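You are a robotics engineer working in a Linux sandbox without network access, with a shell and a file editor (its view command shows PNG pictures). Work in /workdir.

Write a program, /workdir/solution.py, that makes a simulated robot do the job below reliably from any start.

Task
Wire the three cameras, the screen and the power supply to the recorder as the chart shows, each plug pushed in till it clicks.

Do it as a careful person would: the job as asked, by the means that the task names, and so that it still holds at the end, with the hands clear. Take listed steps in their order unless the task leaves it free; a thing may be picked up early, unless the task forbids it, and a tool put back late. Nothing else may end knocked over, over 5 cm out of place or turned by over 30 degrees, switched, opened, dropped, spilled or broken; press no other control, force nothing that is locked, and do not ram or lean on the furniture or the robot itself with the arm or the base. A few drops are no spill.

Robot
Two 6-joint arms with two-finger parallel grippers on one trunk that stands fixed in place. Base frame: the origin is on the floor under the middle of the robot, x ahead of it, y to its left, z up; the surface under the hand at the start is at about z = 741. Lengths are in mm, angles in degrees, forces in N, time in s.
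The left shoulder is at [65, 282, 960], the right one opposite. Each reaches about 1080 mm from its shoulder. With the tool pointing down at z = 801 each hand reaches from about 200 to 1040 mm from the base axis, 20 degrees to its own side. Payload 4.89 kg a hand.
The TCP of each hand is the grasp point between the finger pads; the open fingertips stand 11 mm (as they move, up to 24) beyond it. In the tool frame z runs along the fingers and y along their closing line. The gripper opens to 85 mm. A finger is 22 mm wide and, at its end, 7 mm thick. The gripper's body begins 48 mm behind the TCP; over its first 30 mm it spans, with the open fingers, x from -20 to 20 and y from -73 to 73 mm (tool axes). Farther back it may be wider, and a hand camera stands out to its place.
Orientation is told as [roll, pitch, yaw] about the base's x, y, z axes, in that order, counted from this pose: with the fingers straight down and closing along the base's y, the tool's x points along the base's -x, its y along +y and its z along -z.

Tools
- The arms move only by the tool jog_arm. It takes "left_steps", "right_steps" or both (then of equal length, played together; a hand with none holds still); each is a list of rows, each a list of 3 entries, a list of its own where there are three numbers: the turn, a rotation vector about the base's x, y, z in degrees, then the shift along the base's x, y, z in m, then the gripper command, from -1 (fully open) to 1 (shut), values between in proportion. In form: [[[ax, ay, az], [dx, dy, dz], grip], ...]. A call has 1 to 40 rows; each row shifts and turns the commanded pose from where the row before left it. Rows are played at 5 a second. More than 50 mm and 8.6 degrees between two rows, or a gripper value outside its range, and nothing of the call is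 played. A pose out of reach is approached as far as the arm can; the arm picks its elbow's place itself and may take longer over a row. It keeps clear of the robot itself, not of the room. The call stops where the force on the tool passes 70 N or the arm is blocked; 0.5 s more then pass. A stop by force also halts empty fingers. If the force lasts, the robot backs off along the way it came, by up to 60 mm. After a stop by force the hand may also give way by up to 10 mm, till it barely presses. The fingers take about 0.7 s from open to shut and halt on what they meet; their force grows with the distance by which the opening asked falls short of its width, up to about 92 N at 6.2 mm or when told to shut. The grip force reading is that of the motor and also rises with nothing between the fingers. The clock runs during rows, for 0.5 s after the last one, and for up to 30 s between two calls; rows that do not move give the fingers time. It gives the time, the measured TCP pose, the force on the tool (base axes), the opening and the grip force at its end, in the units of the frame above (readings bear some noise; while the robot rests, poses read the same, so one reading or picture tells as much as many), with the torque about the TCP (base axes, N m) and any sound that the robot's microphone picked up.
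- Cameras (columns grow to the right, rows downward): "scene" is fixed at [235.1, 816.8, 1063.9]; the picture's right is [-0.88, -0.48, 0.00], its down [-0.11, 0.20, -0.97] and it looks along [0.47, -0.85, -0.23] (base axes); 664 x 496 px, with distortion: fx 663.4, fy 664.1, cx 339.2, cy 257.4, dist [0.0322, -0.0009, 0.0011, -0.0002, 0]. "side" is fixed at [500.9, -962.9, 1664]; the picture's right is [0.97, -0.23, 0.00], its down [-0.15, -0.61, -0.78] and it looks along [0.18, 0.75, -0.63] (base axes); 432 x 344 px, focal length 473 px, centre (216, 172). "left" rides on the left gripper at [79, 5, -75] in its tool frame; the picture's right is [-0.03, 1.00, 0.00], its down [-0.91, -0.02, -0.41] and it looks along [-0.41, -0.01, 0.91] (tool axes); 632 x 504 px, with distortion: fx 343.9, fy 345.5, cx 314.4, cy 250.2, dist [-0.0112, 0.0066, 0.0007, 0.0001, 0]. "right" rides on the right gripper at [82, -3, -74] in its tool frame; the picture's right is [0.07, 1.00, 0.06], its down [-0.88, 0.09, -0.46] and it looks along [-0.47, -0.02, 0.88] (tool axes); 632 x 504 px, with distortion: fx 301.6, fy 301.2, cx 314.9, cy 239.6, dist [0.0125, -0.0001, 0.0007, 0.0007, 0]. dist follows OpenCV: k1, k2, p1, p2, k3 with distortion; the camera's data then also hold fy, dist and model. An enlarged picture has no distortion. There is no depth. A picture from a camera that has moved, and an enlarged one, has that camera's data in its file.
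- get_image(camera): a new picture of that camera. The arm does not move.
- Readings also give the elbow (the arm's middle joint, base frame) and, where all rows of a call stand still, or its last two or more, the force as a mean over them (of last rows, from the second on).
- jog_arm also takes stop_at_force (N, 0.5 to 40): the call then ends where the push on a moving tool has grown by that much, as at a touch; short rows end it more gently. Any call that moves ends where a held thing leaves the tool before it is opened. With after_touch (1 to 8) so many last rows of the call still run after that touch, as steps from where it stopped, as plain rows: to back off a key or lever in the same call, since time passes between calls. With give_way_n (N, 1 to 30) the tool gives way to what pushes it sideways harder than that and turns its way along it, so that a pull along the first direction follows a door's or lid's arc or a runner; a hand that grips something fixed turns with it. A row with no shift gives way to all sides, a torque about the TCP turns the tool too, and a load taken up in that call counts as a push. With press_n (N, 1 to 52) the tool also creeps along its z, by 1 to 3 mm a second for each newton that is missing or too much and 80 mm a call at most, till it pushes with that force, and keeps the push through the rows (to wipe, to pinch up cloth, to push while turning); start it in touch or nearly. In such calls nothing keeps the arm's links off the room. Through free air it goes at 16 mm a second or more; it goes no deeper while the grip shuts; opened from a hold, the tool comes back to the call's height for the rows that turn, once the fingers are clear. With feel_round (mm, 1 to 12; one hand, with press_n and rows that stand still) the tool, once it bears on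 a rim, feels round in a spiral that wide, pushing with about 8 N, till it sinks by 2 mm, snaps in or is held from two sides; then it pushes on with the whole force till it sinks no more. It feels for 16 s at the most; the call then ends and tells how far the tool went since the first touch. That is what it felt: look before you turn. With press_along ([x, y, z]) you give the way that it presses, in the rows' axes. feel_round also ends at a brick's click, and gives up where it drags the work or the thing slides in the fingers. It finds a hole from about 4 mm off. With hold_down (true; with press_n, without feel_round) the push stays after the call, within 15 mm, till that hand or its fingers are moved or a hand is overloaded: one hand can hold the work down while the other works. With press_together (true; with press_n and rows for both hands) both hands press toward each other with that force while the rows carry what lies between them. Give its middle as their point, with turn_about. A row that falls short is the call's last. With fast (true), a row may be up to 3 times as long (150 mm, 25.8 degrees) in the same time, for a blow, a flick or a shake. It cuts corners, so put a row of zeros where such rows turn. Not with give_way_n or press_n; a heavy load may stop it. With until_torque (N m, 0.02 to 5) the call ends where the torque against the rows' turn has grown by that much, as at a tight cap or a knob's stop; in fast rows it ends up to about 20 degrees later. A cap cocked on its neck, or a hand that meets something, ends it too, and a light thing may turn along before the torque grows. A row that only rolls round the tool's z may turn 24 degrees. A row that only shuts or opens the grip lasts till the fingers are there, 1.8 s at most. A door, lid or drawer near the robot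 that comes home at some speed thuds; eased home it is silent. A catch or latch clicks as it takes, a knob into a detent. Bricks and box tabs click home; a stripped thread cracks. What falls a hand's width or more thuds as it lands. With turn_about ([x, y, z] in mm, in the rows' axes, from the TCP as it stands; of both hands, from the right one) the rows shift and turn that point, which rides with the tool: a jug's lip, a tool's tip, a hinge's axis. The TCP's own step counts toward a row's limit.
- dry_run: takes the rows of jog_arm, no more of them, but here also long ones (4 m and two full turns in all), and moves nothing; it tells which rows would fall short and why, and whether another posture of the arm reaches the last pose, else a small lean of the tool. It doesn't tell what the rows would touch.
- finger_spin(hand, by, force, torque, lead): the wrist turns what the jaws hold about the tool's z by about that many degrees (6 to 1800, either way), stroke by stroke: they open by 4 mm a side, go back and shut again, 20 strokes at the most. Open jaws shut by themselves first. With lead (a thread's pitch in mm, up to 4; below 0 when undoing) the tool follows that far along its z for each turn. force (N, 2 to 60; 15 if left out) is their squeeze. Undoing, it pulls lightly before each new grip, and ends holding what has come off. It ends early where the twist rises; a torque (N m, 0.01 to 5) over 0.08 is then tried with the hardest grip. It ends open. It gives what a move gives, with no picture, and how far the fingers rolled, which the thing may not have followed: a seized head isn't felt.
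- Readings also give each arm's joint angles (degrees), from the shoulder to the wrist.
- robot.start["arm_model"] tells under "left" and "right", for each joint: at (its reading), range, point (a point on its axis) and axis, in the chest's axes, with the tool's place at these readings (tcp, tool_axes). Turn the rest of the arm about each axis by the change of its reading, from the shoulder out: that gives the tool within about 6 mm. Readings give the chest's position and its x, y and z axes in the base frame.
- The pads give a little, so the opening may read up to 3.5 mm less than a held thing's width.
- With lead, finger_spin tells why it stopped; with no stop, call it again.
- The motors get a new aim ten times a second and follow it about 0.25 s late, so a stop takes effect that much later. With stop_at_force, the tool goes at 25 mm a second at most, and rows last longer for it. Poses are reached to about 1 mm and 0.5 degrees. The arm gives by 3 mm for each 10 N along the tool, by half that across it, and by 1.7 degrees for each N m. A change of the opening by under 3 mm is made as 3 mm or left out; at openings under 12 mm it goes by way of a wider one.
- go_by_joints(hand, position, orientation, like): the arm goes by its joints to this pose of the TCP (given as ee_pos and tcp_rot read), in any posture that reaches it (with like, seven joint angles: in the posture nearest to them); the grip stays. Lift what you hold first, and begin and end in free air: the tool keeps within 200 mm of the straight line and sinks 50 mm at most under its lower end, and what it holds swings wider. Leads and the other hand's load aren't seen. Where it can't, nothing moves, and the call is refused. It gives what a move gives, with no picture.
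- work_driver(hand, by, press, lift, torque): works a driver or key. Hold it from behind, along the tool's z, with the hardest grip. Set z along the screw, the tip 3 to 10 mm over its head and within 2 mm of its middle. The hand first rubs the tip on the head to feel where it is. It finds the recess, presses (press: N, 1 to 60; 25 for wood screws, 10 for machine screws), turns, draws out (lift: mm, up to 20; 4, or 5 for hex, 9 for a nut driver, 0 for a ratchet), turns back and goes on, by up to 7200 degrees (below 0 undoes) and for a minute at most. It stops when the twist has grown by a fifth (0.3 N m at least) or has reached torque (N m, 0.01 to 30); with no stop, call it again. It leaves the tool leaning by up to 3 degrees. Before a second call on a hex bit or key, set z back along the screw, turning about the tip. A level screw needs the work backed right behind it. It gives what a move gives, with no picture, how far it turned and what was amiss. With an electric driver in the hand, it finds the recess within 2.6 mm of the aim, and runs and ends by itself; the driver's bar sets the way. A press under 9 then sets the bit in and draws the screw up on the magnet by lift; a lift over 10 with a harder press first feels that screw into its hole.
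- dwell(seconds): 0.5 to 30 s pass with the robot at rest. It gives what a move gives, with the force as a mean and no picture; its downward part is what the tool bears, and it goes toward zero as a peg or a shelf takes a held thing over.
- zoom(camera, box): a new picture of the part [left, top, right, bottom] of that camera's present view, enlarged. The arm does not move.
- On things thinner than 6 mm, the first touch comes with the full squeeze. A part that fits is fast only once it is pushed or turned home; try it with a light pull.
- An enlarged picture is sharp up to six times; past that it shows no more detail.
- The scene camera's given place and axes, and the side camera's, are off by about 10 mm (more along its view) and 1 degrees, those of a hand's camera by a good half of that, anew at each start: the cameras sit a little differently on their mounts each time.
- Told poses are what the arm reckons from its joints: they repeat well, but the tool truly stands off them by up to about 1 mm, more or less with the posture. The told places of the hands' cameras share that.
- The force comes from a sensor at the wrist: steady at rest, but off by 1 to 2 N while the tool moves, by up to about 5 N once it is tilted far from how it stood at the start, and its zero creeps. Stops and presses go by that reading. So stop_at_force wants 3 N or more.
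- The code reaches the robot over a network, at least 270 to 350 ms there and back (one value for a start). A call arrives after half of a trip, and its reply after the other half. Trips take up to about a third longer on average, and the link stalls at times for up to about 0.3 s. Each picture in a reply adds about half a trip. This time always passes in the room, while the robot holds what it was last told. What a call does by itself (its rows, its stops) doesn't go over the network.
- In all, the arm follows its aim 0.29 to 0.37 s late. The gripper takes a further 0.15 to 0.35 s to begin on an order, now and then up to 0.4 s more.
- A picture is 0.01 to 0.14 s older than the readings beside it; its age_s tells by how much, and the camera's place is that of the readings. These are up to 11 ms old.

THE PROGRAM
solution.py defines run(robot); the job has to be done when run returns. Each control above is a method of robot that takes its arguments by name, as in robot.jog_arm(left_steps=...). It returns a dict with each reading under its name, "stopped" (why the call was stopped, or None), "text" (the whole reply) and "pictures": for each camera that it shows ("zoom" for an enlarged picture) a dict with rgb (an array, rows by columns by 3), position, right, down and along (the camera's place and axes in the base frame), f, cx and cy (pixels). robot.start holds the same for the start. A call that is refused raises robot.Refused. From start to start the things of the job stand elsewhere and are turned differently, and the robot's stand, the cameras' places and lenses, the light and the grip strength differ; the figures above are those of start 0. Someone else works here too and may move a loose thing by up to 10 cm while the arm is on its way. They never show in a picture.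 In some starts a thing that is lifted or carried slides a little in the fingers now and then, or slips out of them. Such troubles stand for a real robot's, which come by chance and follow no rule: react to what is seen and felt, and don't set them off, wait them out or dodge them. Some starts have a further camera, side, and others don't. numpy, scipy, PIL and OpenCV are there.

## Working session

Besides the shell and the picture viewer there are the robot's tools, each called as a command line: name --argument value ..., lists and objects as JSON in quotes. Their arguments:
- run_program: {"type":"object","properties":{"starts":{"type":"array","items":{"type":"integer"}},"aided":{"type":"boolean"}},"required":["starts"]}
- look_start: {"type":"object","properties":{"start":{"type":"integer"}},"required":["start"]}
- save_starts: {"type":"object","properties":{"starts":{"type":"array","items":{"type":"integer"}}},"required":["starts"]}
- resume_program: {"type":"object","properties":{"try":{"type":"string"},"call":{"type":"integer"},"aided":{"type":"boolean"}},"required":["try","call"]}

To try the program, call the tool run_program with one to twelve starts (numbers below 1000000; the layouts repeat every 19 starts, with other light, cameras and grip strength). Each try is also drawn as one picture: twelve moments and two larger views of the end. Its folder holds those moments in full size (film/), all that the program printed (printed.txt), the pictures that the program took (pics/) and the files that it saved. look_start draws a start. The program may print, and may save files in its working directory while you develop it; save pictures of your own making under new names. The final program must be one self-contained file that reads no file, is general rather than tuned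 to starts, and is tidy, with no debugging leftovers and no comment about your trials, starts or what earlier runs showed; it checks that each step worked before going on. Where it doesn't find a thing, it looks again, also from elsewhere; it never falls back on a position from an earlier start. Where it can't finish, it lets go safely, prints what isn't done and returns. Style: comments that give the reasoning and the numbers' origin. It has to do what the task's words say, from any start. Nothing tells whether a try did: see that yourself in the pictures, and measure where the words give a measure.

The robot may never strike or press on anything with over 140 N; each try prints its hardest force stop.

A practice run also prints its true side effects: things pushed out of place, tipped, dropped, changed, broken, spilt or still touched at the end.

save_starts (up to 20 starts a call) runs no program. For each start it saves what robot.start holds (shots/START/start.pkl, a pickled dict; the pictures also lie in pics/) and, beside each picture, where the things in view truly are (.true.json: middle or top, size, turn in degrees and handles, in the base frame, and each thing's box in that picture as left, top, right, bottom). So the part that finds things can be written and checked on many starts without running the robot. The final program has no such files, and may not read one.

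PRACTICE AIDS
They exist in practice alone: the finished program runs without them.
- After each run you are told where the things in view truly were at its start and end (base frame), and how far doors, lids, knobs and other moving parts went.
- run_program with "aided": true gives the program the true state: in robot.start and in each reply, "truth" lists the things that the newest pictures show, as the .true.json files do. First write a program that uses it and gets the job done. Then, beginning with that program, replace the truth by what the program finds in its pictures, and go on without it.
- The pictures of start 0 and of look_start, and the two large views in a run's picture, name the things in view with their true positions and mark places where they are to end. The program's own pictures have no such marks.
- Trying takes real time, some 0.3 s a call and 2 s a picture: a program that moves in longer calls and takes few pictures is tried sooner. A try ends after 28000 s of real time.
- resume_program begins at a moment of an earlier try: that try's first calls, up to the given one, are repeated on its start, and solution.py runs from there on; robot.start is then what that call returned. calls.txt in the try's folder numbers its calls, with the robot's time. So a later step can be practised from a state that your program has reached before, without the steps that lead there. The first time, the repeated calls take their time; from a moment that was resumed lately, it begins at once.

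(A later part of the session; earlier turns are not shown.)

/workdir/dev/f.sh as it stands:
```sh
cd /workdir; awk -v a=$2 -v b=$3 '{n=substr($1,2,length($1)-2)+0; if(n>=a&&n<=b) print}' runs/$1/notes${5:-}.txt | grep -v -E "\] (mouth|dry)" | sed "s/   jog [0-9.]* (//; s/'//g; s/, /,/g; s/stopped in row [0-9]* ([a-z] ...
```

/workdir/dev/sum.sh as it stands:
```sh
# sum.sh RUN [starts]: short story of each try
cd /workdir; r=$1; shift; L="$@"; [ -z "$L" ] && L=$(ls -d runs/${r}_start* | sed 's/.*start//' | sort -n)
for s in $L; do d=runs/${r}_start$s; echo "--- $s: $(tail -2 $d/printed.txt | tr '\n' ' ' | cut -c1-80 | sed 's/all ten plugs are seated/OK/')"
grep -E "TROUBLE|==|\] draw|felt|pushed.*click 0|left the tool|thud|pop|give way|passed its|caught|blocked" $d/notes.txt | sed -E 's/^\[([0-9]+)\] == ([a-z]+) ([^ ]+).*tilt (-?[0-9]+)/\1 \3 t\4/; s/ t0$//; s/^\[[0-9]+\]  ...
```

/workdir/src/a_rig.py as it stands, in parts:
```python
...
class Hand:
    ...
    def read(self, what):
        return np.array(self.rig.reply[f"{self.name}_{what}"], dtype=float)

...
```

run_program --starts '[100,101,102,103,104,105,106,107,108,109,110,111]'

```text
start 100: the program ran to its end; ended at 846 s after 491 calls; force stops 0; side effects: none; picture: runs/017_start100/film.png
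truly, at the start (base frame, mm): red lead middle [528.0, 256.0, 748.0]; red plug middle [568.0, 376.0, 752.0], turned -38.0 degrees; red plug middle [687.0, 288.0, 752.0], turned -73.0 degrees; black lead middle [590.0, 138.0, 748.0]; black plug middle [668.0, 164.0, 752.0], turned -116.0 degrees; black plug middle [729.0, 181.0, 752.0], turned -47.0 degrees; yellow lead middle [595.0, 11.0, 748.0]; yellow plug middle [752.0, 60.0, 753.0], turned -78.0 degrees; yellow plug middle [674.0, 24.0, 753.0], turned -67.0 degrees; blue lead middle [647.0, -72.0, 750.0]; blue plug middle [769.0, -97.0, 753.0], turned -120.0 degrees; blue plug middle [752.0, -162.0, 753.0], turned -125.0 degrees; green lead middle [479.0, -230.0, 742.0]; green plug middle [617.0, -229.0, 753.0], turned -129.0 degrees; green plug middle [576.0, -273.0, 753.0], turned -58.0 degrees
truly, at the end (base frame, mm): red lead middle [636.0, 312.0, 762.0]; red plug middle [737.0, 453.0, 786.0], turned -85.0 degrees; red plug middle [761.0, 199.0, 785.0], turned -85.0 degrees; black lead middle [634.0, 226.0, 763.0]; black plug middle [750.0, 313.0, 785.0], turned -85.0 degrees; black plug middle [766.0, 151.0, 785.0], turned -85.0 degrees; yellow lead middle [659.0, -9.0, 763.0]; yellow plug middle [773.0, 96.0, 785.0], turned -84.0 degrees; yellow plug middle [791.0, -90.0, 785.0], turned -85.0 degrees; blue lead middle [667.0, -106.0, 761.0]; blue plug middle [783.0, -8.0, 785.0], turned -84.0 degrees; blue plug middle [799.0, -174.0, 785.0], turned -85.0 degrees; green lead middle [682.0, -130.0, 767.0]; green plug middle [779.0, 27.0, 786.0], turned -84.0 degrees; green plug middle [806.0, -259.0, 785.0], turned -85.0 degrees
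all ten plugs are seated
real 1309 cpu 66

start 101: the program ran to its end; ended at 902 s after 527 calls; force stops 0; side effects: none; picture: runs/017_start101/film.png
truly, at the start (base frame, mm): red lead middle [510.0, 342.0, 738.0]; red plug middle [631.0, 395.0, 742.0], turned -81.0 degrees; red plug middle [639.0, 273.0, 742.0], turned -119.0 degrees; black lead middle [625.0, 231.0, 739.0]; black plug middle [764.0, 181.0, 742.0], turned -121.0 degrees; black plug middle [675.0, 124.0, 742.0], turned -153.0 degrees; yellow lead middle [612.0, 61.0, 740.0]; yellow plug middle [742.0, 63.0, 743.0], turned -102.0 degrees; yellow plug middle [734.0, 40.0, 743.0], turned -87.0 degrees; blue lead middle [608.0, -61.0, 739.0]; blue plug middle [728.0, 11.0, 743.0], turned -81.0 degrees; blue plug middle [742.0, -155.0, 743.0], turned -116.0 degrees; green lead middle [577.0, -300.0, 739.0]; green plug middle [711.0, -227.0, 743.0], turned -77.0 degrees; green plug middle [691.0, -319.0, 743.0], turned -58.0 degrees
truly, at the end (base frame, mm): red lead middle [681.0, 290.0, 754.0]; red plug middle [799.0, 412.0, 776.0], turned -91.0 degrees; red plug middle [792.0, 157.0, 776.0], turned -92.0 degrees; black lead middle [670.0, 197.0, 752.0]; black plug middle [795.0, 272.0, 776.0], turned -92.0 degrees; black plug middle [790.0, 109.0, 776.0], turned -92.0 degrees; yellow lead middle [665.0, -32.0, 753.0]; yellow plug middle [791.0, 54.0, 776.0], turned -92.0 degrees; yellow plug middle [785.0, -133.0, 776.0], turned -92.0 degrees; blue lead middle [660.0, -134.0, 752.0]; blue plug middle [788.0, -51.0, 776.0], turned -92.0 degrees; blue plug middle [783.0, -217.0, 776.0], turned -92.0 degrees; green lead middle [673.0, -156.0, 757.0]; green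 plug middle [789.0, -16.0, 776.0], turned -92.0 degrees; green plug middle [781.0, -303.0, 776.0], turned -92.0 degrees
all ten plugs are seated
real 1349 cpu 68

start 102: the program ran to its end; ended at 878 s after 502 calls; force stops 0; side effects: none; picture: runs/017_start102/film.png
truly, at the start (base frame, mm): red lead middle [515.0, 257.0, 743.0]; red plug middle [572.0, 380.0, 745.0], turned -32.0 degrees; red plug middle [640.0, 306.0, 745.0], turned -35.0 degrees; black lead middle [583.0, 162.0, 742.0]; black plug middle [704.0, 206.0, 745.0], turned -95.0 degrees; black plug middle [709.0, 124.0, 745.0], turned -60.0 degrees; yellow lead middle [587.0, 26.0, 741.0]; yellow plug middle [676.0, 65.0, 746.0], turned -93.0 degrees; yellow plug middle [746.0, 29.0, 746.0], turned -82.0 degrees; blue lead middle [626.0, -165.0, 741.0]; blue plug middle [695.0, -55.0, 746.0], turned -36.0 degrees; blue plug middle [753.0, -110.0, 746.0], turned -40.0 degrees; green lead middle [678.0, -358.0, 741.0]; green plug middle [749.0, -266.0, 746.0], turned -83.0 degrees; green plug middle [838.0, -345.0, 746.0], turned -75.0 degrees
truly, at the end (base frame, mm): red lead middle [634.0, 297.0, 756.0]; red plug middle [732.0, 426.0, 778.0], turned -83.0 degrees; red plug middle [761.0, 173.0, 778.0], turned -84.0 degrees; black lead middle [634.0, 208.0, 753.0]; black plug middle [748.0, 287.0, 777.0], turned -83.0 degrees; black plug middle [766.0, 125.0, 778.0], turned -84.0 degrees; yellow lead middle [661.0, -30.0, 756.0]; yellow plug middle [774.0, 71.0, 778.0], turned -83.0 degrees; yellow plug middle [795.0, -115.0, 778.0], turned -84.0 degrees; blue lead middle [671.0, -126.0, 754.0]; blue plug middle [786.0, -33.0, 778.0], turned -83.0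 degrees; blue plug middle [804.0, -199.0, 778.0], turned -84.0 degrees; green lead middle [687.0, -156.0, 760.0]; green plug middle [782.0, 1.0, 778.0], turned -83.0 degrees; green plug middle [814.0, -284.0, 778.0], turned -84.0 degrees
all ten plugs are seated
real 1334 cpu 66

start 103: the program ran to its end; ended at 873 s after 496 calls; force stops 0; side effects: none; picture: runs/017_start103/film.png
truly, at the start (base frame, mm): red lead middle [540.0, 222.0, 741.0]; red plug middle [649.0, 345.0, 745.0], turned -39.0 degrees; red plug middle [642.0, 221.0, 745.0], turned -53.0 degrees; black lead middle [640.0, 215.0, 741.0]; black plug middle [720.0, 257.0, 745.0], turned -117.0 degrees; black plug middle [774.0, 221.0, 745.0], turned -65.0 degrees; yellow lead middle [653.0, -3.0, 741.0]; yellow plug middle [766.0, 67.0, 746.0], turned -77.0 degrees; yellow plug middle [794.0, -27.0, 746.0], turned -92.0 degrees; blue lead middle [703.0, -218.0, 742.0]; blue plug middle [786.0, -116.0, 746.0], turned -53.0 degrees; blue plug middle [823.0, -163.0, 746.0], turned -53.0 degrees; green lead middle [655.0, -301.0, 741.0]; green plug middle [777.0, -251.0, 746.0], turned -81.0 degrees; green plug middle [786.0, -310.0, 746.0], turned -81.0 degrees
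truly, at the end (base frame, mm): red lead middle [693.0, 262.0, 756.0]; red plug middle [791.0, 400.0, 778.0], turned -83.0 degrees; red plug middle [822.0, 147.0, 778.0], turned -83.0 degrees; black lead middle [699.0, 167.0, 754.0]; black plug middle [808.0, 261.0, 778.0], turned -83.0 degrees; black plug middle [828.0, 99.0, 778.0], turned -83.0 degrees; yellow lead middle [725.0, -59.0, 755.0]; yellow plug middle [837.0, 45.0, 778.0], turned -83.0 degrees; yellow plug middle [859.0, -141.0, 778.0], turned -83.0 degrees; blue lead middle [735.0, -153.0, 754.0]; blue plug middle [849.0, -59.0, 778.0], turned -83.0 degrees; blue plug middle [870.0, -225.0, 778.0], turned -83.0 degrees; green lead middle [753.0, -183.0, 757.0]; green plug middle [845.0, -24.0, 778.0], turned -83.0 degrees; green plug middle [880.0, -309.0, 778.0], turned -84.0 degrees
all ten plugs are seated
real 1328 cpu 58

start 104: the program ran to its end; ended at 899 s after 516 calls; force stops 0; side effects: none; picture: runs/017_start104/film.png
truly, at the start (base frame, mm): red lead middle [699.0, 248.0, 752.0]; red plug middle [833.0, 284.0, 755.0], turned -86.0 degrees; red plug middle [782.0, 304.0, 754.0], turned -46.0 degrees; black lead middle [698.0, 74.0, 750.0]; black plug middle [779.0, 101.0, 754.0], turned -110.0 degrees; black plug middle [848.0, 90.0, 754.0], turned -59.0 degrees; yellow lead middle [671.0, -62.0, 752.0]; yellow plug middle [816.0, -8.0, 755.0], turned -88.0 degrees; yellow plug middle [754.0, -36.0, 755.0], turned -37.0 degrees; blue lead middle [649.0, -174.0, 750.0]; blue plug middle [779.0, -139.0, 755.0], turned -76.0 degrees; blue plug middle [771.0, -167.0, 755.0], turned -79.0 degrees; green lead middle [682.0, -290.0, 751.0]; green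 plug middle [819.0, -331.0, 755.0], turned -127.0 degrees; green plug middle [763.0, -384.0, 755.0], turned -116.0 degrees
truly, at the end (base frame, mm): red lead middle [761.0, 259.0, 767.0]; red plug middle [883.0, 378.0, 788.0], turned -93.0 degrees; red plug middle [867.0, 123.0, 788.0], turned -94.0 degrees; black lead middle [747.0, 174.0, 764.0]; black plug middle [874.0, 238.0, 787.0], turned -94.0 degrees; black plug middle [864.0, 75.0, 787.0], turned -94.0 degrees; yellow lead middle [732.0, -64.0, 767.0]; yellow plug middle [862.0, 20.0, 788.0], turned -93.0 degrees; yellow plug middle [851.0, -167.0, 788.0], turned -94.0 degrees; blue lead middle [727.0, -153.0, 764.0]; blue plug middle [856.0, -85.0, 788.0], turned -94.0 degrees; blue plug middle [845.0, -251.0, 788.0], turned -94.0 degrees; green lead middle [738.0, -183.0, 770.0]; green plug middle [858.0, -50.0, 788.0], turned -93.0 degrees; green plug middle [840.0, -336.0, 788.0], turned -94.0 degrees
all ten plugs are seated
real 1386 cpu 68

start 105: the program ran to its end; ended at 934 s after 529 calls; force stops 0; side effects: none; picture: runs/017_start105/film.png
truly, at the start (base frame, mm): red lead middle [688.0, 219.0, 747.0]; red plug middle [833.0, 214.0, 750.0], turned -97.0 degrees; red plug middle [776.0, 126.0, 750.0], turned -116.0 degrees; black lead middle [579.0, 153.0, 747.0]; black plug middle [736.0, 100.0, 750.0], turned -100.0 degrees; black plug middle [632.0, 85.0, 750.0], turned -113.0 degrees; yellow lead middle [625.0, 2.0, 747.0]; yellow plug middle [777.0, -7.0, 751.0], turned -103.0 degrees; yellow plug middle [720.0, -26.0, 751.0], turned -83.0 degrees; blue lead middle [616.0, -255.0, 747.0]; blue plug middle [747.0, -250.0, 751.0], turned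 -101.0 degrees; blue plug middle [736.0, -309.0, 751.0], turned -101.0 degrees; green lead middle [520.0, -315.0, 748.0]; green plug middle [645.0, -342.0, 752.0], turned -129.0 degrees; green plug middle [610.0, -429.0, 751.0], turned -124.0 degrees
truly, at the end (base frame, mm): red lead middle [713.0, 187.0, 761.0]; red plug middle [839.0, 295.0, 784.0], turned -96.0 degrees; red plug middle [810.0, 42.0, 784.0], turned -97.0 degrees; black lead middle [692.0, 92.0, 761.0]; black plug middle [823.0, 156.0, 784.0], turned -96.0 degrees; black plug middle [804.0, -5.0, 784.0], turned -100.0 degrees; yellow lead middle [666.0, -142.0, 762.0]; yellow plug middle [800.0, -60.0, 784.0], turned -96.0 degrees; yellow plug middle [779.0, -246.0, 784.0], turned -97.0 degrees; blue lead middle [655.0, -235.0, 760.0]; blue plug middle [788.0, -165.0, 784.0], turned -97.0 degrees; blue plug middle [769.0, -330.0, 784.0], turned -97.0 degrees; green lead middle [665.0, -262.0, 765.0]; green plug middle [792.0, -130.0, 784.0], turned -97.0 degrees; green plug middle [759.0, -415.0, 784.0], turned -97.0 degrees
all ten plugs are seated
real 1409 cpu 63

start 106: the program ran to its end; ended at 955 s after 530 calls; force stops 0; side effects: none; picture: runs/017_start106/film.png
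truly, at the start (base frame, mm): red lead middle [582.0, 498.0, 749.0]; red plug middle [691.0, 424.0, 753.0], turned -147.0 degrees; red plug middle [640.0, 391.0, 753.0], turned -130.0 degrees; black lead middle [615.0, 245.0, 749.0]; black plug middle [727.0, 186.0, 753.0], turned -162.0 degrees; black plug middle [669.0, 121.0, 753.0], turned -148.0 degrees; yellow lead middle [550.0, 17.0, 749.0]; yellow plug middle [690.0, 47.0, 754.0], turned -89.0 degrees; yellow plug middle [659.0, -76.0, 754.0], turned -115.0 degrees; blue lead middle [459.0, -121.0, 749.0]; blue plug middle [559.0, -85.0, 754.0], turned -95.0 degrees; blue plug middle [601.0, -108.0, 754.0], turned -73.0 degrees; green lead middle [497.0, -273.0, 749.0]; green plug middle [639.0, -256.0, 754.0], turned -102.0 degrees; green plug middle [607.0, -346.0, 754.0], turned -107.0 degrees
truly, at the end (base frame, mm): red lead middle [639.0, 280.0, 765.0]; red plug middle [763.0, 405.0, 787.0], turned -95.0 degrees; red plug middle [742.0, 151.0, 787.0], turned -95.0 degrees; black lead middle [622.0, 176.0, 763.0]; black plug middle [751.0, 265.0, 786.0], turned -94.0 degrees; black plug middle [738.0, 103.0, 786.0], turned -95.0 degrees; yellow lead middle [604.0, -31.0, 764.0]; yellow plug middle [735.0, 48.0, 786.0], turned -94.0 degrees; yellow plug middle [719.0, -138.0, 787.0], turned -95.0 degrees; blue lead middle [595.0, -128.0, 762.0]; blue plug middle [726.0, -57.0, 786.0], turned -94.0 degrees; blue plug middle [712.0, -223.0, 786.0], turned -95.0 degrees; green lead middle [605.0, -159.0, 768.0]; green plug middle [729.0, -22.0, 786.0], turned -95.0 degrees; green plug middle [705.0, -308.0, 786.0], turned -96.0 degrees
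all ten plugs are seated
real 1401 cpu 74

start 107: the program ran to its end; ended at 834 s after 476 calls; force stops 0; side effects: none; picture: runs/017_start107/film.png
truly, at the start (base frame, mm): red lead middle [627.0, 78.0, 742.0]; red plug middle [639.0, 211.0, 745.0], turned -16.0 degrees; red plug middle [764.0, 143.0, 743.0], turned -43.0 degrees; black lead middle [623.0, 39.0, 741.0]; black plug middle [773.0, -12.0, 743.0], turned -94.0 degrees; black plug middle [676.0, -43.0, 743.0], turned -129.0 degrees; yellow lead middle [630.0, -102.0, 740.0]; yellow plug middle [773.0, -87.0, 744.0], turned -96.0 degrees; yellow plug middle [735.0, -188.0, 744.0], turned -117.0 degrees; blue lead middle [571.0, -277.0, 740.0]; blue plug middle [711.0, -272.0, 744.0], turned -118.0 degrees; blue plug middle [673.0, -359.0, 744.0], turned -122.0 degrees; green lead middle [551.0, -443.0, 740.0]; green plug middle [687.0, -487.0, 744.0], turned -107.0 degrees; green plug middle [629.0, -536.0, 744.0], turned -128.0 degrees
truly, at the end (base frame, mm): red lead middle [713.0, 97.0, 754.0]; red plug middle [836.0, 214.0, 778.0], turned -95.0 degrees; red plug middle [814.0, -40.0, 777.0], turned -95.0 degrees; black lead middle [695.0, 9.0, 754.0]; black plug middle [824.0, 75.0, 777.0], turned -94.0 degrees; black plug middle [810.0, -87.0, 777.0], turned -95.0 degrees; yellow lead middle [676.0, -222.0, 755.0]; yellow plug middle [807.0, -143.0, 777.0], turned -94.0 degrees; yellow plug middle [791.0, -329.0, 777.0], turned -95.0 degrees; blue lead middle [666.0, -324.0, 753.0]; blue plug middle [798.0, -247.0, 777.0], turned -95.0 degrees; blue plug middle [784.0, -413.0, 777.0], turned -95.0 degrees; green lead middle [678.0, -341.0, 759.0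]; green plug middle [801.0, -212.0, 777.0], turned -95.0 degrees; green plug middle [776.0, -498.0, 777.0], turned -95.0 degrees
all ten plugs are seated
real 1281 cpu 60

start 108: the program ran to its end; ended at 903 s after 510 calls; force stops 0; side effects: none; picture: runs/017_start108/film.png
truly, at the start (base frame, mm): red lead middle [661.0, 268.0, 747.0]; red plug middle [797.0, 207.0, 751.0], turned -125.0 degrees; red plug middle [726.0, 196.0, 751.0], turned -114.0 degrees; black lead middle [708.0, 68.0, 747.0]; black plug middle [839.0, 134.0, 751.0], turned -69.0 degrees; black plug middle [817.0, 77.0, 751.0], turned -70.0 degrees; yellow lead middle [650.0, -80.0, 747.0]; yellow plug middle [780.0, -13.0, 752.0], turned -76.0 degrees; yellow plug middle [776.0, -139.0, 752.0], turned -104.0 degrees; blue lead middle [597.0, -266.0, 747.0]; blue plug middle [727.0, -194.0, 752.0], turned -80.0 degrees; blue plug middle [714.0, -304.0, 752.0], turned -50.0 degrees; green lead middle [517.0, -470.0, 746.0]; green plug middle [614.0, -384.0, 752.0], turned -53.0 degrees; green plug middle [646.0, -444.0, 752.0], turned -44.0 degrees
truly, at the end (base frame, mm): red lead middle [753.0, 135.0, 763.0]; red plug middle [877.0, 254.0, 784.0], turned -94.0 degrees; red plug middle [857.0, 0.0, 785.0], turned -95.0 degrees; black lead middle [737.0, 46.0, 761.0]; black plug middle [866.0, 114.0, 784.0], turned -94.0 degrees; black plug middle [853.0, -48.0, 784.0], turned -95.0 degrees; yellow lead middle [719.0, -184.0, 763.0]; yellow plug middle [850.0, -103.0, 785.0], turned -94.0 degrees; yellow plug middle [835.0, -289.0, 785.0], turned -95.0 degrees; blue lead middle [714.0, -262.0, 760.0]; blue plug middle [842.0, -208.0, 784.0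], turned -95.0 degrees; blue plug middle [828.0, -375.0, 784.0], turned -95.0 degrees; green lead middle [722.0, -305.0, 765.0]; green plug middle [845.0, -173.0, 785.0], turned -95.0 degrees; green plug middle [821.0, -459.0, 784.0], turned -95.0 degrees
all ten plugs are seated
real 1378 cpu 93

start 109: the program ran to its end; ended at 922 s after 533 calls; force stops 0; side effects: none; picture: runs/017_start109/film.png
truly, at the start (base frame, mm): red lead middle [621.0, 319.0, 743.0]; red plug middle [790.0, 324.0, 747.0], turned -98.0 degrees; red plug middle [682.0, 234.0, 747.0], turned -134.0 degrees; black lead middle [560.0, 115.0, 744.0]; black plug middle [696.0, 123.0, 747.0], turned -101.0 degrees; black plug middle [671.0, 67.0, 747.0], turned -99.0 degrees; yellow lead middle [569.0, -8.0, 745.0]; yellow plug middle [695.0, -54.0, 748.0], turned -120.0 degrees; yellow plug middle [659.0, -102.0, 748.0], turned -125.0 degrees; blue lead middle [521.0, -190.0, 743.0]; blue plug middle [639.0, -210.0, 748.0], turned -147.0 degrees; blue plug middle [612.0, -313.0, 748.0], turned -130.0 degrees; green lead middle [545.0, -368.0, 743.0]; green plug middle [656.0, -357.0, 748.0], turned -99.0 degrees; green plug middle [686.0, -413.0, 748.0], turned -107.0 degrees
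truly, at the end (base frame, mm): red lead middle [643.0, 130.0, 758.0]; red plug middle [768.0, 255.0, 781.0], turned -95.0 degrees; red plug middle [744.0, 1.0, 780.0], turned -96.0 degrees; black lead middle [637.0, 11.0, 757.0]; black plug middle [755.0, 115.0, 780.0], turned -95.0 degrees; black plug middle [740.0, -47.0, 780.0], turned -96.0 degrees; yellow lead middle [608.0, -171.0, 756.0]; yellow plug middle [736.0, -102.0, 780.0], turned -95.0 degrees; yellow plug middle [719.0, -288.0, 780.0], turned -96.0 degrees; blue lead middle [594.0, -279.0, 756.0]; blue plug middle [727.0, -206.0, 780.0], turned -95.0 degrees; blue plug middle [711.0, -372.0, 780.0], turned -96.0 degrees; green lead middle [607.0, -307.0, 758.0]; green plug middle [730.0, -171.0, 780.0], turned -95.0 degrees; green plug middle [703.0, -457.0, 780.0], turned -96.0 degrees
all ten plugs are seated
real 1429 cpu 64

start 110: the program ran to its end; ended at 1000 s after 533 calls; force stops 0; side effects: none; picture: runs/017_start110/film.png
truly, at the start (base frame, mm): red lead middle [753.0, 351.0, 740.0]; red plug middle [846.0, 458.0, 744.0], turned -44.0 degrees; red plug middle [898.0, 323.0, 744.0], turned -85.0 degrees; black lead middle [757.0, 196.0, 740.0]; black plug middle [885.0, 197.0, 744.0], turned -113.0 degrees; black plug middle [872.0, 126.0, 744.0], turned -102.0 degrees; yellow lead middle [724.0, -12.0, 740.0]; yellow plug middle [848.0, 8.0, 745.0], turned -101.0 degrees; yellow plug middle [850.0, -86.0, 745.0], turned -103.0 degrees; blue lead middle [719.0, -173.0, 740.0]; blue plug middle [828.0, -113.0, 745.0], turned -78.0 degrees; blue plug middle [865.0, -215.0, 745.0], turned -104.0 degrees; green lead middle [725.0, -348.0, 740.0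]; green plug middle [791.0, -270.0, 745.0], turned -51.0 degrees; green plug middle [850.0, -264.0, 745.0], turned -52.0 degrees
truly, at the end (base frame, mm): red lead middle [785.0, 255.0, 756.0]; red plug middle [906.0, 372.0, 777.0], turned -92.0 degrees; red plug middle [893.0, 118.0, 777.0], turned -93.0 degrees; black lead middle [772.0, 161.0, 754.0]; black plug middle [899.0, 232.0, 777.0], turned -93.0 degrees; black plug middle [891.0, 70.0, 777.0], turned -93.0 degrees; yellow lead middle [762.0, -68.0, 755.0]; yellow plug middle [890.0, 14.0, 777.0], turned -93.0 degrees; yellow plug middle [880.0, -172.0, 777.0], turned -93.0 degrees; blue lead middle [756.0, -169.0, 753.0]; blue plug middle [884.0, -90.0, 777.0], turned -92.0 degrees; blue plug middle [876.0, -257.0, 777.0], turned -93.0 degrees; green lead middle [767.0, -195.0, 759.0]; green plug middle [886.0, -55.0, 778.0], turned -93.0 degrees; green plug middle [871.0, -342.0, 777.0], turned -93.0 degrees
all ten plugs are seated
real 1445 cpu 67

start 111: the program ran to its end; ended at 892 s after 526 calls; force stops 0; side effects: none; picture: runs/017_start111/film.png
truly, at the start (base frame, mm): red lead middle [590.0, 227.0, 744.0]; red plug middle [636.0, 309.0, 746.0], turned -93.0 degrees; red plug middle [754.0, 257.0, 746.0], turned -87.0 degrees; black lead middle [545.0, 125.0, 742.0]; black plug middle [682.0, 171.0, 746.0], turned -96.0 degrees; black plug middle [663.0, 68.0, 746.0], turned -106.0 degrees; yellow lead middle [571.0, -82.0, 743.0]; yellow plug middle [671.0, -17.0, 747.0], turned -39.0 degrees; yellow plug middle [704.0, -145.0, 747.0], turned -99.0 degrees; blue lead middle [468.0, -155.0, 746.0]; blue plug middle [556.0, -155.0, 747.0],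 turned -127.0 degrees; blue plug middle [608.0, -151.0, 749.0], turned -119.0 degrees; green lead middle [547.0, -278.0, 743.0]; green plug middle [694.0, -334.0, 747.0], turned -124.0 degrees; green plug middle [607.0, -341.0, 747.0], turned -77.0 degrees
truly, at the end (base frame, mm): red lead middle [652.0, 220.0, 758.0]; red plug middle [777.0, 346.0, 780.0], turned -94.0 degrees; red plug middle [756.0, 91.0, 780.0], turned -95.0 degrees; black lead middle [636.0, 122.0, 756.0]; black plug middle [765.0, 206.0, 779.0], turned -95.0 degrees; black plug middle [752.0, 44.0, 780.0], turned -95.0 degrees; yellow lead middle [623.0, -77.0, 756.0]; yellow plug middle [750.0, -11.0, 780.0], turned -94.0 degrees; yellow plug middle [735.0, -197.0, 780.0], turned -95.0 degrees; blue lead middle [613.0, -208.0, 756.0]; blue plug middle [741.0, -116.0, 780.0], turned -94.0 degrees; blue plug middle [728.0, -282.0, 779.0], turned -95.0 degrees; green lead middle [621.0, -216.0, 760.0]; green plug middle [744.0, -81.0, 780.0], turned -94.0 degrees; green plug middle [721.0, -367.0, 780.0], turned -95.0 degrees
all ten plugs are seated
real 1425 cpu 72
```

```bash
cd /workdir && sh dev/sum.sh 017 | sed -E 's/[0-9]+ (1|3|4|12|DOOR|TILL|STOCK|VIDEO|SCREEN|POWER),/./g'; grep -h "in socket" runs/017_start*/notes.txt | sed -E 's/.*in socket (12 V|[A-Z0-9]+) //; s/[][]//g' | awk '{if($1<mn||NR==1)mn=$1; if($2<a)a=$2; if($2>b)b=$2} END{print NR, "min likeness",mn,"gap range",a,b}'
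```

```text
--- 100: OK real 1309 cpu 66 
......321 red,DRAW-5,....
--- 101: OK real 1349 cpu 68 
133 green,DRAW-5,...DRAW-37,........
--- 102: OK real 1334 cpu 66 
..........DRAW-51,.
--- 103: OK real 1328 cpu 58 
131 green,DRAW-5,..........
--- 104: OK real 1386 cpu 68 
.DRAW-49,........DRAW-37,...
--- 105: OK real 1409 cpu 63 
......DRAW-37,[306] left the tool,.....DRAW-5,.
--- 106: OK real 1401 cpu 74 
126 yellow,DRAW-5,....DRAW-37,[247] left the tool,.DRAW-5,.......
--- 107: OK real 1281 cpu 60 
..........
--- 108: OK real 1378 cpu 93 
..........
--- 109: OK real 1429 cpu 64 
.163 green,DRAW-5,180 green,DRAW-5,.....DRAW-37,.....
--- 110: OK real 1445 cpu 67 
133 green,DRAW-5,150 green,DRAW-5,.199 yellow,DRAW-37,.........
--- 111: OK real 1425 cpu 72 
...DRAW-5,....DRAW-5,.DRAW-88,[333] left the tool,.....
120 min likeness 0.56 gap range -1.8 3.7
```

View /workdir/runs/017_start105/film.png

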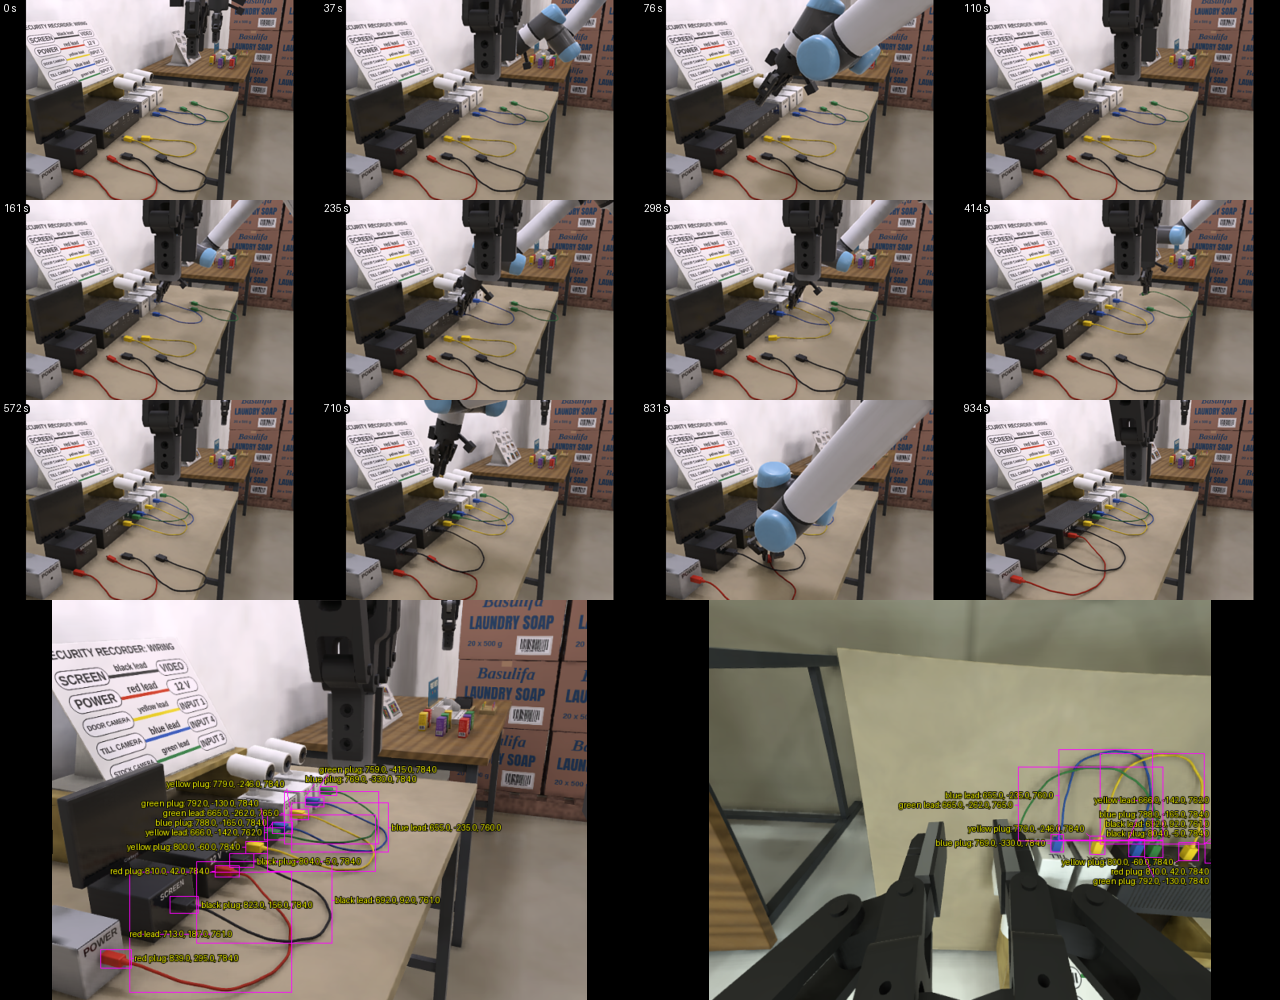

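```bash
cd /workdir && grep -E "==|in socket (VIDEO|12)" runs/017_start105/notes.txt | tail -8 | cut -c1-140; grep -H "in socket" runs/017_start*/notes.txt | grep -E "\[ ?(-1\.[5-9]|[2-9]\.)" | cut -c1-100; sh dev/f.sh 017_start105 438 496 120 2 | grep -v plug | cut -c1-120
```

```text
[321] == green 3 right [ 672. -352.  751.] 5 off None crowd False clear True tilt 0
[355] == black SCREEN left [736. 100. 750.] -9 off None crowd False clear True tilt 0
[390] == black VIDEO left [641.  73. 750.] -59 off None crowd False clear True tilt 0
[420] == red POWER left [832. 215. 750.] -7 off None crowd False clear True tilt 0
[451] == red 12 V left [776. 127. 750.] -33 off None crowd False clear False tilt 0
[469] == red 12 V left [728. 112. 750.] -54 off None crowd False clear True tilt 0
[521] in socket VIDEO 0.76 [0.4 0.9 0. ]
[525] in socket 12 V 0.8 [-0.2  0.2  0. ]
runs/017_start102/notes.txt:[476] in socket 1 0.87 [-1.8 -0.   0. ]
runs/017_start102/notes.txt:[484] in socket 3 0.8 [-1.7  0.6  0. ]
runs/017_start102/notes.txt:[501] in socket 12 V 0.85 [3.4 0.  0. ]
runs/017_start103/notes.txt:[486] in socket VIDEO 0.81 [2. 0. 0.]
runs/017_start104/notes.txt:[512] in socket 12 V 0.83 [ 2.  -0.1  0. ]
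runs/017_start105/notes.txt:[517] in socket SCREEN 0.68 [ 2.1 -0.4  0. ]
runs/017_start108/notes.txt:[489] in socket 1 0.97 [-1.7 -0.3  0. ]
runs/017_start110/notes.txt:[522] in socket SCREEN 0.75 [ 2.1 -0.3  0. ]
runs/017_start111/notes.txt:[525] in socket 12 V 0.87 [3.7 0.4 0. ]
[438]l,[829.2,296.3,804.9],[0.3,-18.9,-6.8],F,[-32.2,2.4,4.5],w,12.9) []
[438] pushed [-30.7   3.5   3.9] click 1
[439]l,[829.1,296.2,804.8],[0.7,-19.1,-7.0],F,[-8.6,3.9,3.9],w,12.9) []
[439] end [10.  -0.6  0.6] [[-7.1,5.0,3.3],[0.06,0.0,0.15]]
[440]l,[829.1,296.2,804.8],[0.8,-19.1,-7.0],F,[-1.2,-1.2,-0.2],w,19.8) []
[441]l,[825.5,295.4,814.7],[0.8,-19.0,-7.0],F,[-1.3,-1.1,0.0],w,19.8) []
[442]l,[825.5,295.4,814.8],[0.8,-19.1,-7.0],F,[-1.5,-1.3,-0.1],w,59.7) []
[443]l,[825.7,295.2,828.1],[0.8,-19.1,-7.0],F,[-1.6,-1.0,-0.3],w,59.7) []
[444]l,[825.0,294.7,998.0],[0.8,-19.1,-7.0],F,[-1.0,-1.0,0.0],w,19.8) []
[446]l,[663.6,151.9,1174.5],[4.1,-0.2,-7.0],F,[-1.1,0.6,-0.7],w,19.8) []
[450]l,[771.4,150.0,1015.4],[-3.9,-0.1,-6.9],F,[-1.2,0.5,0.7],w,19.8) []
[451] == red 12 V left [776. 127. 750.] -33 off None crowd False clear False tilt 0
[452] draw left grip [-5.  0.  0.] by [-50. -10.   0.] 27
[453]l,[762.3,135.0,827.9],[0.5,-30.1,-33.8],F,[-1.1,-1.4,0.3],w,19.8) []
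[454]l,[762.3,135.1,770.6],[0.4,-30.2,-33.8],F,[-2.3,-1.0,3.8],w,19.8) []
[455]l,[762.0,134.9,770.7],[0.4,-30.3,-33.8],F,[-2.4,-2.0,3.5],w,13.3) []
[455] cord width 13.3 60.8
[456]l,[709.1,117.8,792.1],[0.3,-30.3,-7.0],F,[-1.9,-1.7,0.2],w,12.9) []
[457]l,[709.4,117.8,770.7],[0.3,-30.3,-7.0],F,[-1.1,-2.4,1.9],w,12.9) []
[458]l,[709.3,117.8,770.6],[0.1,-29.9,-6.9],F,[-1.7,-2.3,1.4],w,18.6) []
[459]l,[704.8,118.9,782.1],[0.1,-29.9,-6.9],F,[-1.2,-1.8,0.5],w,18.6) []
[460]l,[703.9,118.6,781.6],[0.2,-30.2,-7.0],F,[-1.2,-1.1,0.1],w,60.4) []
[461]l,[704.3,118.3,827.4],[0.2,-30.2,-7.0],F,[-1.9,-2.0,0.5],w,60.4) []
[462]l,[703.8,118.7,997.3],[0.2,-30.1,-7.0],F,[-1.1,-2.6,0.9],w,20.5) []
[464]l,[666.1,181.8,1175.4],[-0.1,-0.3,-7.0],F,[-1.3,0.4,-0.4],w,20.5) []
[468]l,[725.2,102.7,1015.0],[4.1,0.0,-7.0],F,[-0.7,-0.4,-0.5],w,20.5) []
[469] == red 12 V left [728. 112. 750.] -54 off None crowd False clear True tilt 0
[471]l,[721.8,120.0,828.1],[0.1,-20.1,-54.6],F,[-1.2,-0.7,0.3],w,20.5) []
[472]l,[722.0,119.8,770.5],[0.1,-20.1,-54.6],F,[-1.3,0.2,2.6],w,20.5) []
[473]l,[721.7,119.7,770.6],[0.1,-20.2,-54.6],F,[-2.4,-0.9,3.1],w,12.9) []
[473] width 12.9 short [-0.1 -1.6 -0.8]
[474]l,[698.8,53.4,827.7],[0.0,-0.2,-6.9],F,[-0.3,0.8,0.1],w,13.3) []
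[475] hold [ 0.7 -0.5] fit None
[476]l,[768.8,45.4,801.4],[0.2,-19.7,-7.0],F,[-0.6,-0.6,0.6],w,12.9) []
[477] sight 12 V [0.04 0.35 0.53]
[478]l,[780.8,45.7,803.5],[0.2,-19.7,-7.0],F,[-1.5,-0.7,0.7],w,12.9) []
[479]l,[787.3,45.1,804.0],[0.2,-19.7,-7.0],F,[-1.6,-1.1,0.4],w,12.9) []
[480]l,[793.8,44.3,804.6],[0.2,-19.5,-7.1],F,[-9.0,-0.2,2.7],w,12.9) []
[480] entered [ 3.3 -0.3  0.7] [-8.4  0.4  2.1]
[480] push 8 [-0.02 -0.13  0.04] 0
[481]l,[794.2,43.8,804.6],[0.2,-19.4,-7.1],F,[-12.2,1.0,4.5],w,12.9) []
[481] push 12 [-0.   -0.01 -0.  ] 0
[482]l,[795.0,43.8,804.7],[0.3,-19.2,-7.0],F,[-16.5,3.0,5.1],w,12.9) []
[482] push 16 [-0.01 -0.11  0.  ] 0
[483]l,[796.4,43.7,804.9],[0.3,-18.9,-7.1],F,[-18.9,2.5,3.7],w,12.9) []
[483] push 19 [-0. -0. -0.] 0
[484]l,[796.5,43.7,805.1],[0.3,-18.7,-7.1],F,[-23.5,3.5,4.3],w,12.9) []
[484] push 23 [-0.   -0.04  0.  ] 0
[485]l,[799.1,43.3,805.0],[0.4,-18.7,-7.1],F,[-23.4,3.7,4.1],w,12.9) []
[485] push 23 [-0.01 -0.08  0.03] 0
[486]l,[800.5,43.1,804.8],[0.3,-18.8,-7.0],F,[-24.3,3.2,4.3],w,12.9) [heard: snap]
[486] push 24 [-0.02 -0.15  0.1 ] 1
[487]l,[800.5,43.0,804.9],[0.4,-18.6,-6.8],F,[-31.2,5.0,5.3],w,12.9) []
[487] pushed [-30.6   5.6   4.7] click 1
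[488]l,[800.5,42.9,804.8],[0.6,-18.7,-7.0],F,[-5.5,4.3,4.8],w,12.9) []
[488] end [ 9.8 -0.6  0.4] [[-4.9,4.9,4.2],[0.14,-0.11,0.19]]
[489]l,[800.5,43.0,804.8],[0.7,-18.7,-7.0],F,[-1.3,-1.1,0.8],w,19.8) []
[490]l,[796.1,41.9,814.8],[0.6,-18.8,-7.0],F,[-1.1,-1.0,-0.3],w,19.8) []
[491]l,[796.2,41.7,829.7],[0.7,-18.7,-7.0],F,[-0.8,-0.8,0.4],w,19.8) []
[492]l,[796.3,41.7,829.8],[0.7,-18.7,-7.0],F,[-0.7,-0.7,0.6],w,59.7) []
[493]l,[796.3,41.7,829.8],[0.7,-18.7,-7.0],F,[-1.0,-0.6,0.4],w,59.7) []
[494]l,[796.1,41.7,1000.1],[0.6,-18.7,-7.0],F,[-1.5,-0.7,0.2],w,19.8) []
[495]l,[499.7,497.7,1128.4],[-0.1,0.0,-0.5],F,[-0.5,0.0,-0.6],w,19.8) []
```

```bash
cd /workdir && cat > dev/final.sh <<'EOF'
cd /workdir; cat src/*.py | grep -v '# DEV$' > ${1:-solution.py}; python -c "import ast,sys;ast.parse(open('${1:-solution.py}').read())"
EOF
sh dev/final.sh v/final.py; wc v/final.py; awk 'length>120{print FILENAME":"FNR": "length}' src/*.py | while read l; do f=$(echo $l | cut -d: -f1); n=$(echo $l | cut -d: -f2); sed -n ${n}p $f | grep -v "# DEV" | sed "s|^|$f:$n:|"; done; python -m pyflakes v/final.py 2>&1 | head; python - <<'EOF'
import ast,re,collections
s=open('/workdir/v/final.py').read(); t=ast.parse(s)
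names=collections.Counter(re.findall(r'[A-Za-z_]\w*',s))
defs=set()
for n in ast.walk(t):
    if isinstance(n,(ast.FunctionDef,ast.ClassDef)): defs.add(n.name)
    if isinstance(n,ast.Name) and isinstance(n.ctx,ast.Store): defs.add(n.id)
    if isinstance(n,ast.Attribute) and isinstance(n.ctx,ast.Store): defs.add(n.attr)
    if isinstance(n,ast.alias): defs.add(n.asname or n.name)
print('once only:',[d for d in defs if names[d]<2])
for f in ast.walk(t):
    if isinstance(f,ast.FunctionDef):
        st={n.id for n in ast.walk(f) if isinstance(n,ast.Name) and isinstance(n.ctx,ast.Store)}|{a.arg for a in f.args.args}
        ld={n.id for n in ast.walk(f) if isinstance(n,ast.Name) and isinstance(n.ctx,ast.Load)}
        u=st-ld-{'_','self'}
        if u: print(f.name,u)
        if not ast.get_docstring(f) and f.end_lineno-f.lineno>3: print('nodoc',f.name)
EOF
grep -n -E "NOTE|KEEP|OFF\(|DEV|truth|start [0-9]|trial|tried" v/final.py | cut -c1-130
```

```text
 1423  9160 74337 v/final.py
src/d_plugs.py:169:        self.maps = {colour: cv2.morphologyEx(np.uint8((lookup(mask, pixels) > 0.5) & self.seen), cv2.MORPH_OPEN, disc(3))
src/d_plugs.py:209:                pose = search_pose(self.view, mask, shape, (middle, np.eye(3)), ON_TABLE, (12, 12), 1.5, range(0, 360, 8))
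src/d_plugs.py:230:            score, heading = max((lookup(ridge, self.cells(place - np.outer([4, 4, 8, 12], ahead(heading + bend)))).mean()
src/e_job.py:38:    sides = [np.stack([x * depth, y * width, FINGERTIP - back], axis=1) for x, y in product((-1, 1), (-1, -0.5, 0, 0.5, 1))]
src/e_job.py:81:        return self.row.sockets[label] - (KIND_OF_SOCKET[label].body[0] / 2 + gap) * self.inward, turned(yaw=self.row.heading)
src/e_job.py:92:        near_plug = (np.abs(placed(inverted(self.plug_pose(label, 10)), points)) < (30, 13, 10) for label in self.seated)
src/e_job.py:323:        self.lay_down(hand, next((pose for pose in poses if self.is_clear(pose, 30) and hand.reaches(self.above(pose), pose)), hand.aim), lift=30)
src/e_job.py:370:            if depth > beyond() @ self.inward and not hand.shift(depth * self.inward - beyond(), step=3, stop_at_force=14):
python3.13: No module named pyflakes
once only: []
nodoc run
nodoc __init__
nodoc project
nodoc __init__
nodoc misses
nodoc __init__
nodoc __init__
nodoc cost
735:        trial = nudged(pose, freedoms[2], angle)
736:        scores = likeness(view, mask, kind, trial, shifts, gap=step)
737:        best.append((scores.max(), nudged(trial, [0, 1, 2], shifts[scores.argmax()])))
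970:        self.tried = []        # fingertip places of grips that should not simply be repeated
1140:            self.tried.append(fingertips(pose))
1155:        return sum(np.linalg.norm(fingertips(pose) - place) < 9 for place in self.tried)
1208:                    self.tried.append(fingertips(pose))
1315:            self.tried.append(fingertips(grip))
```

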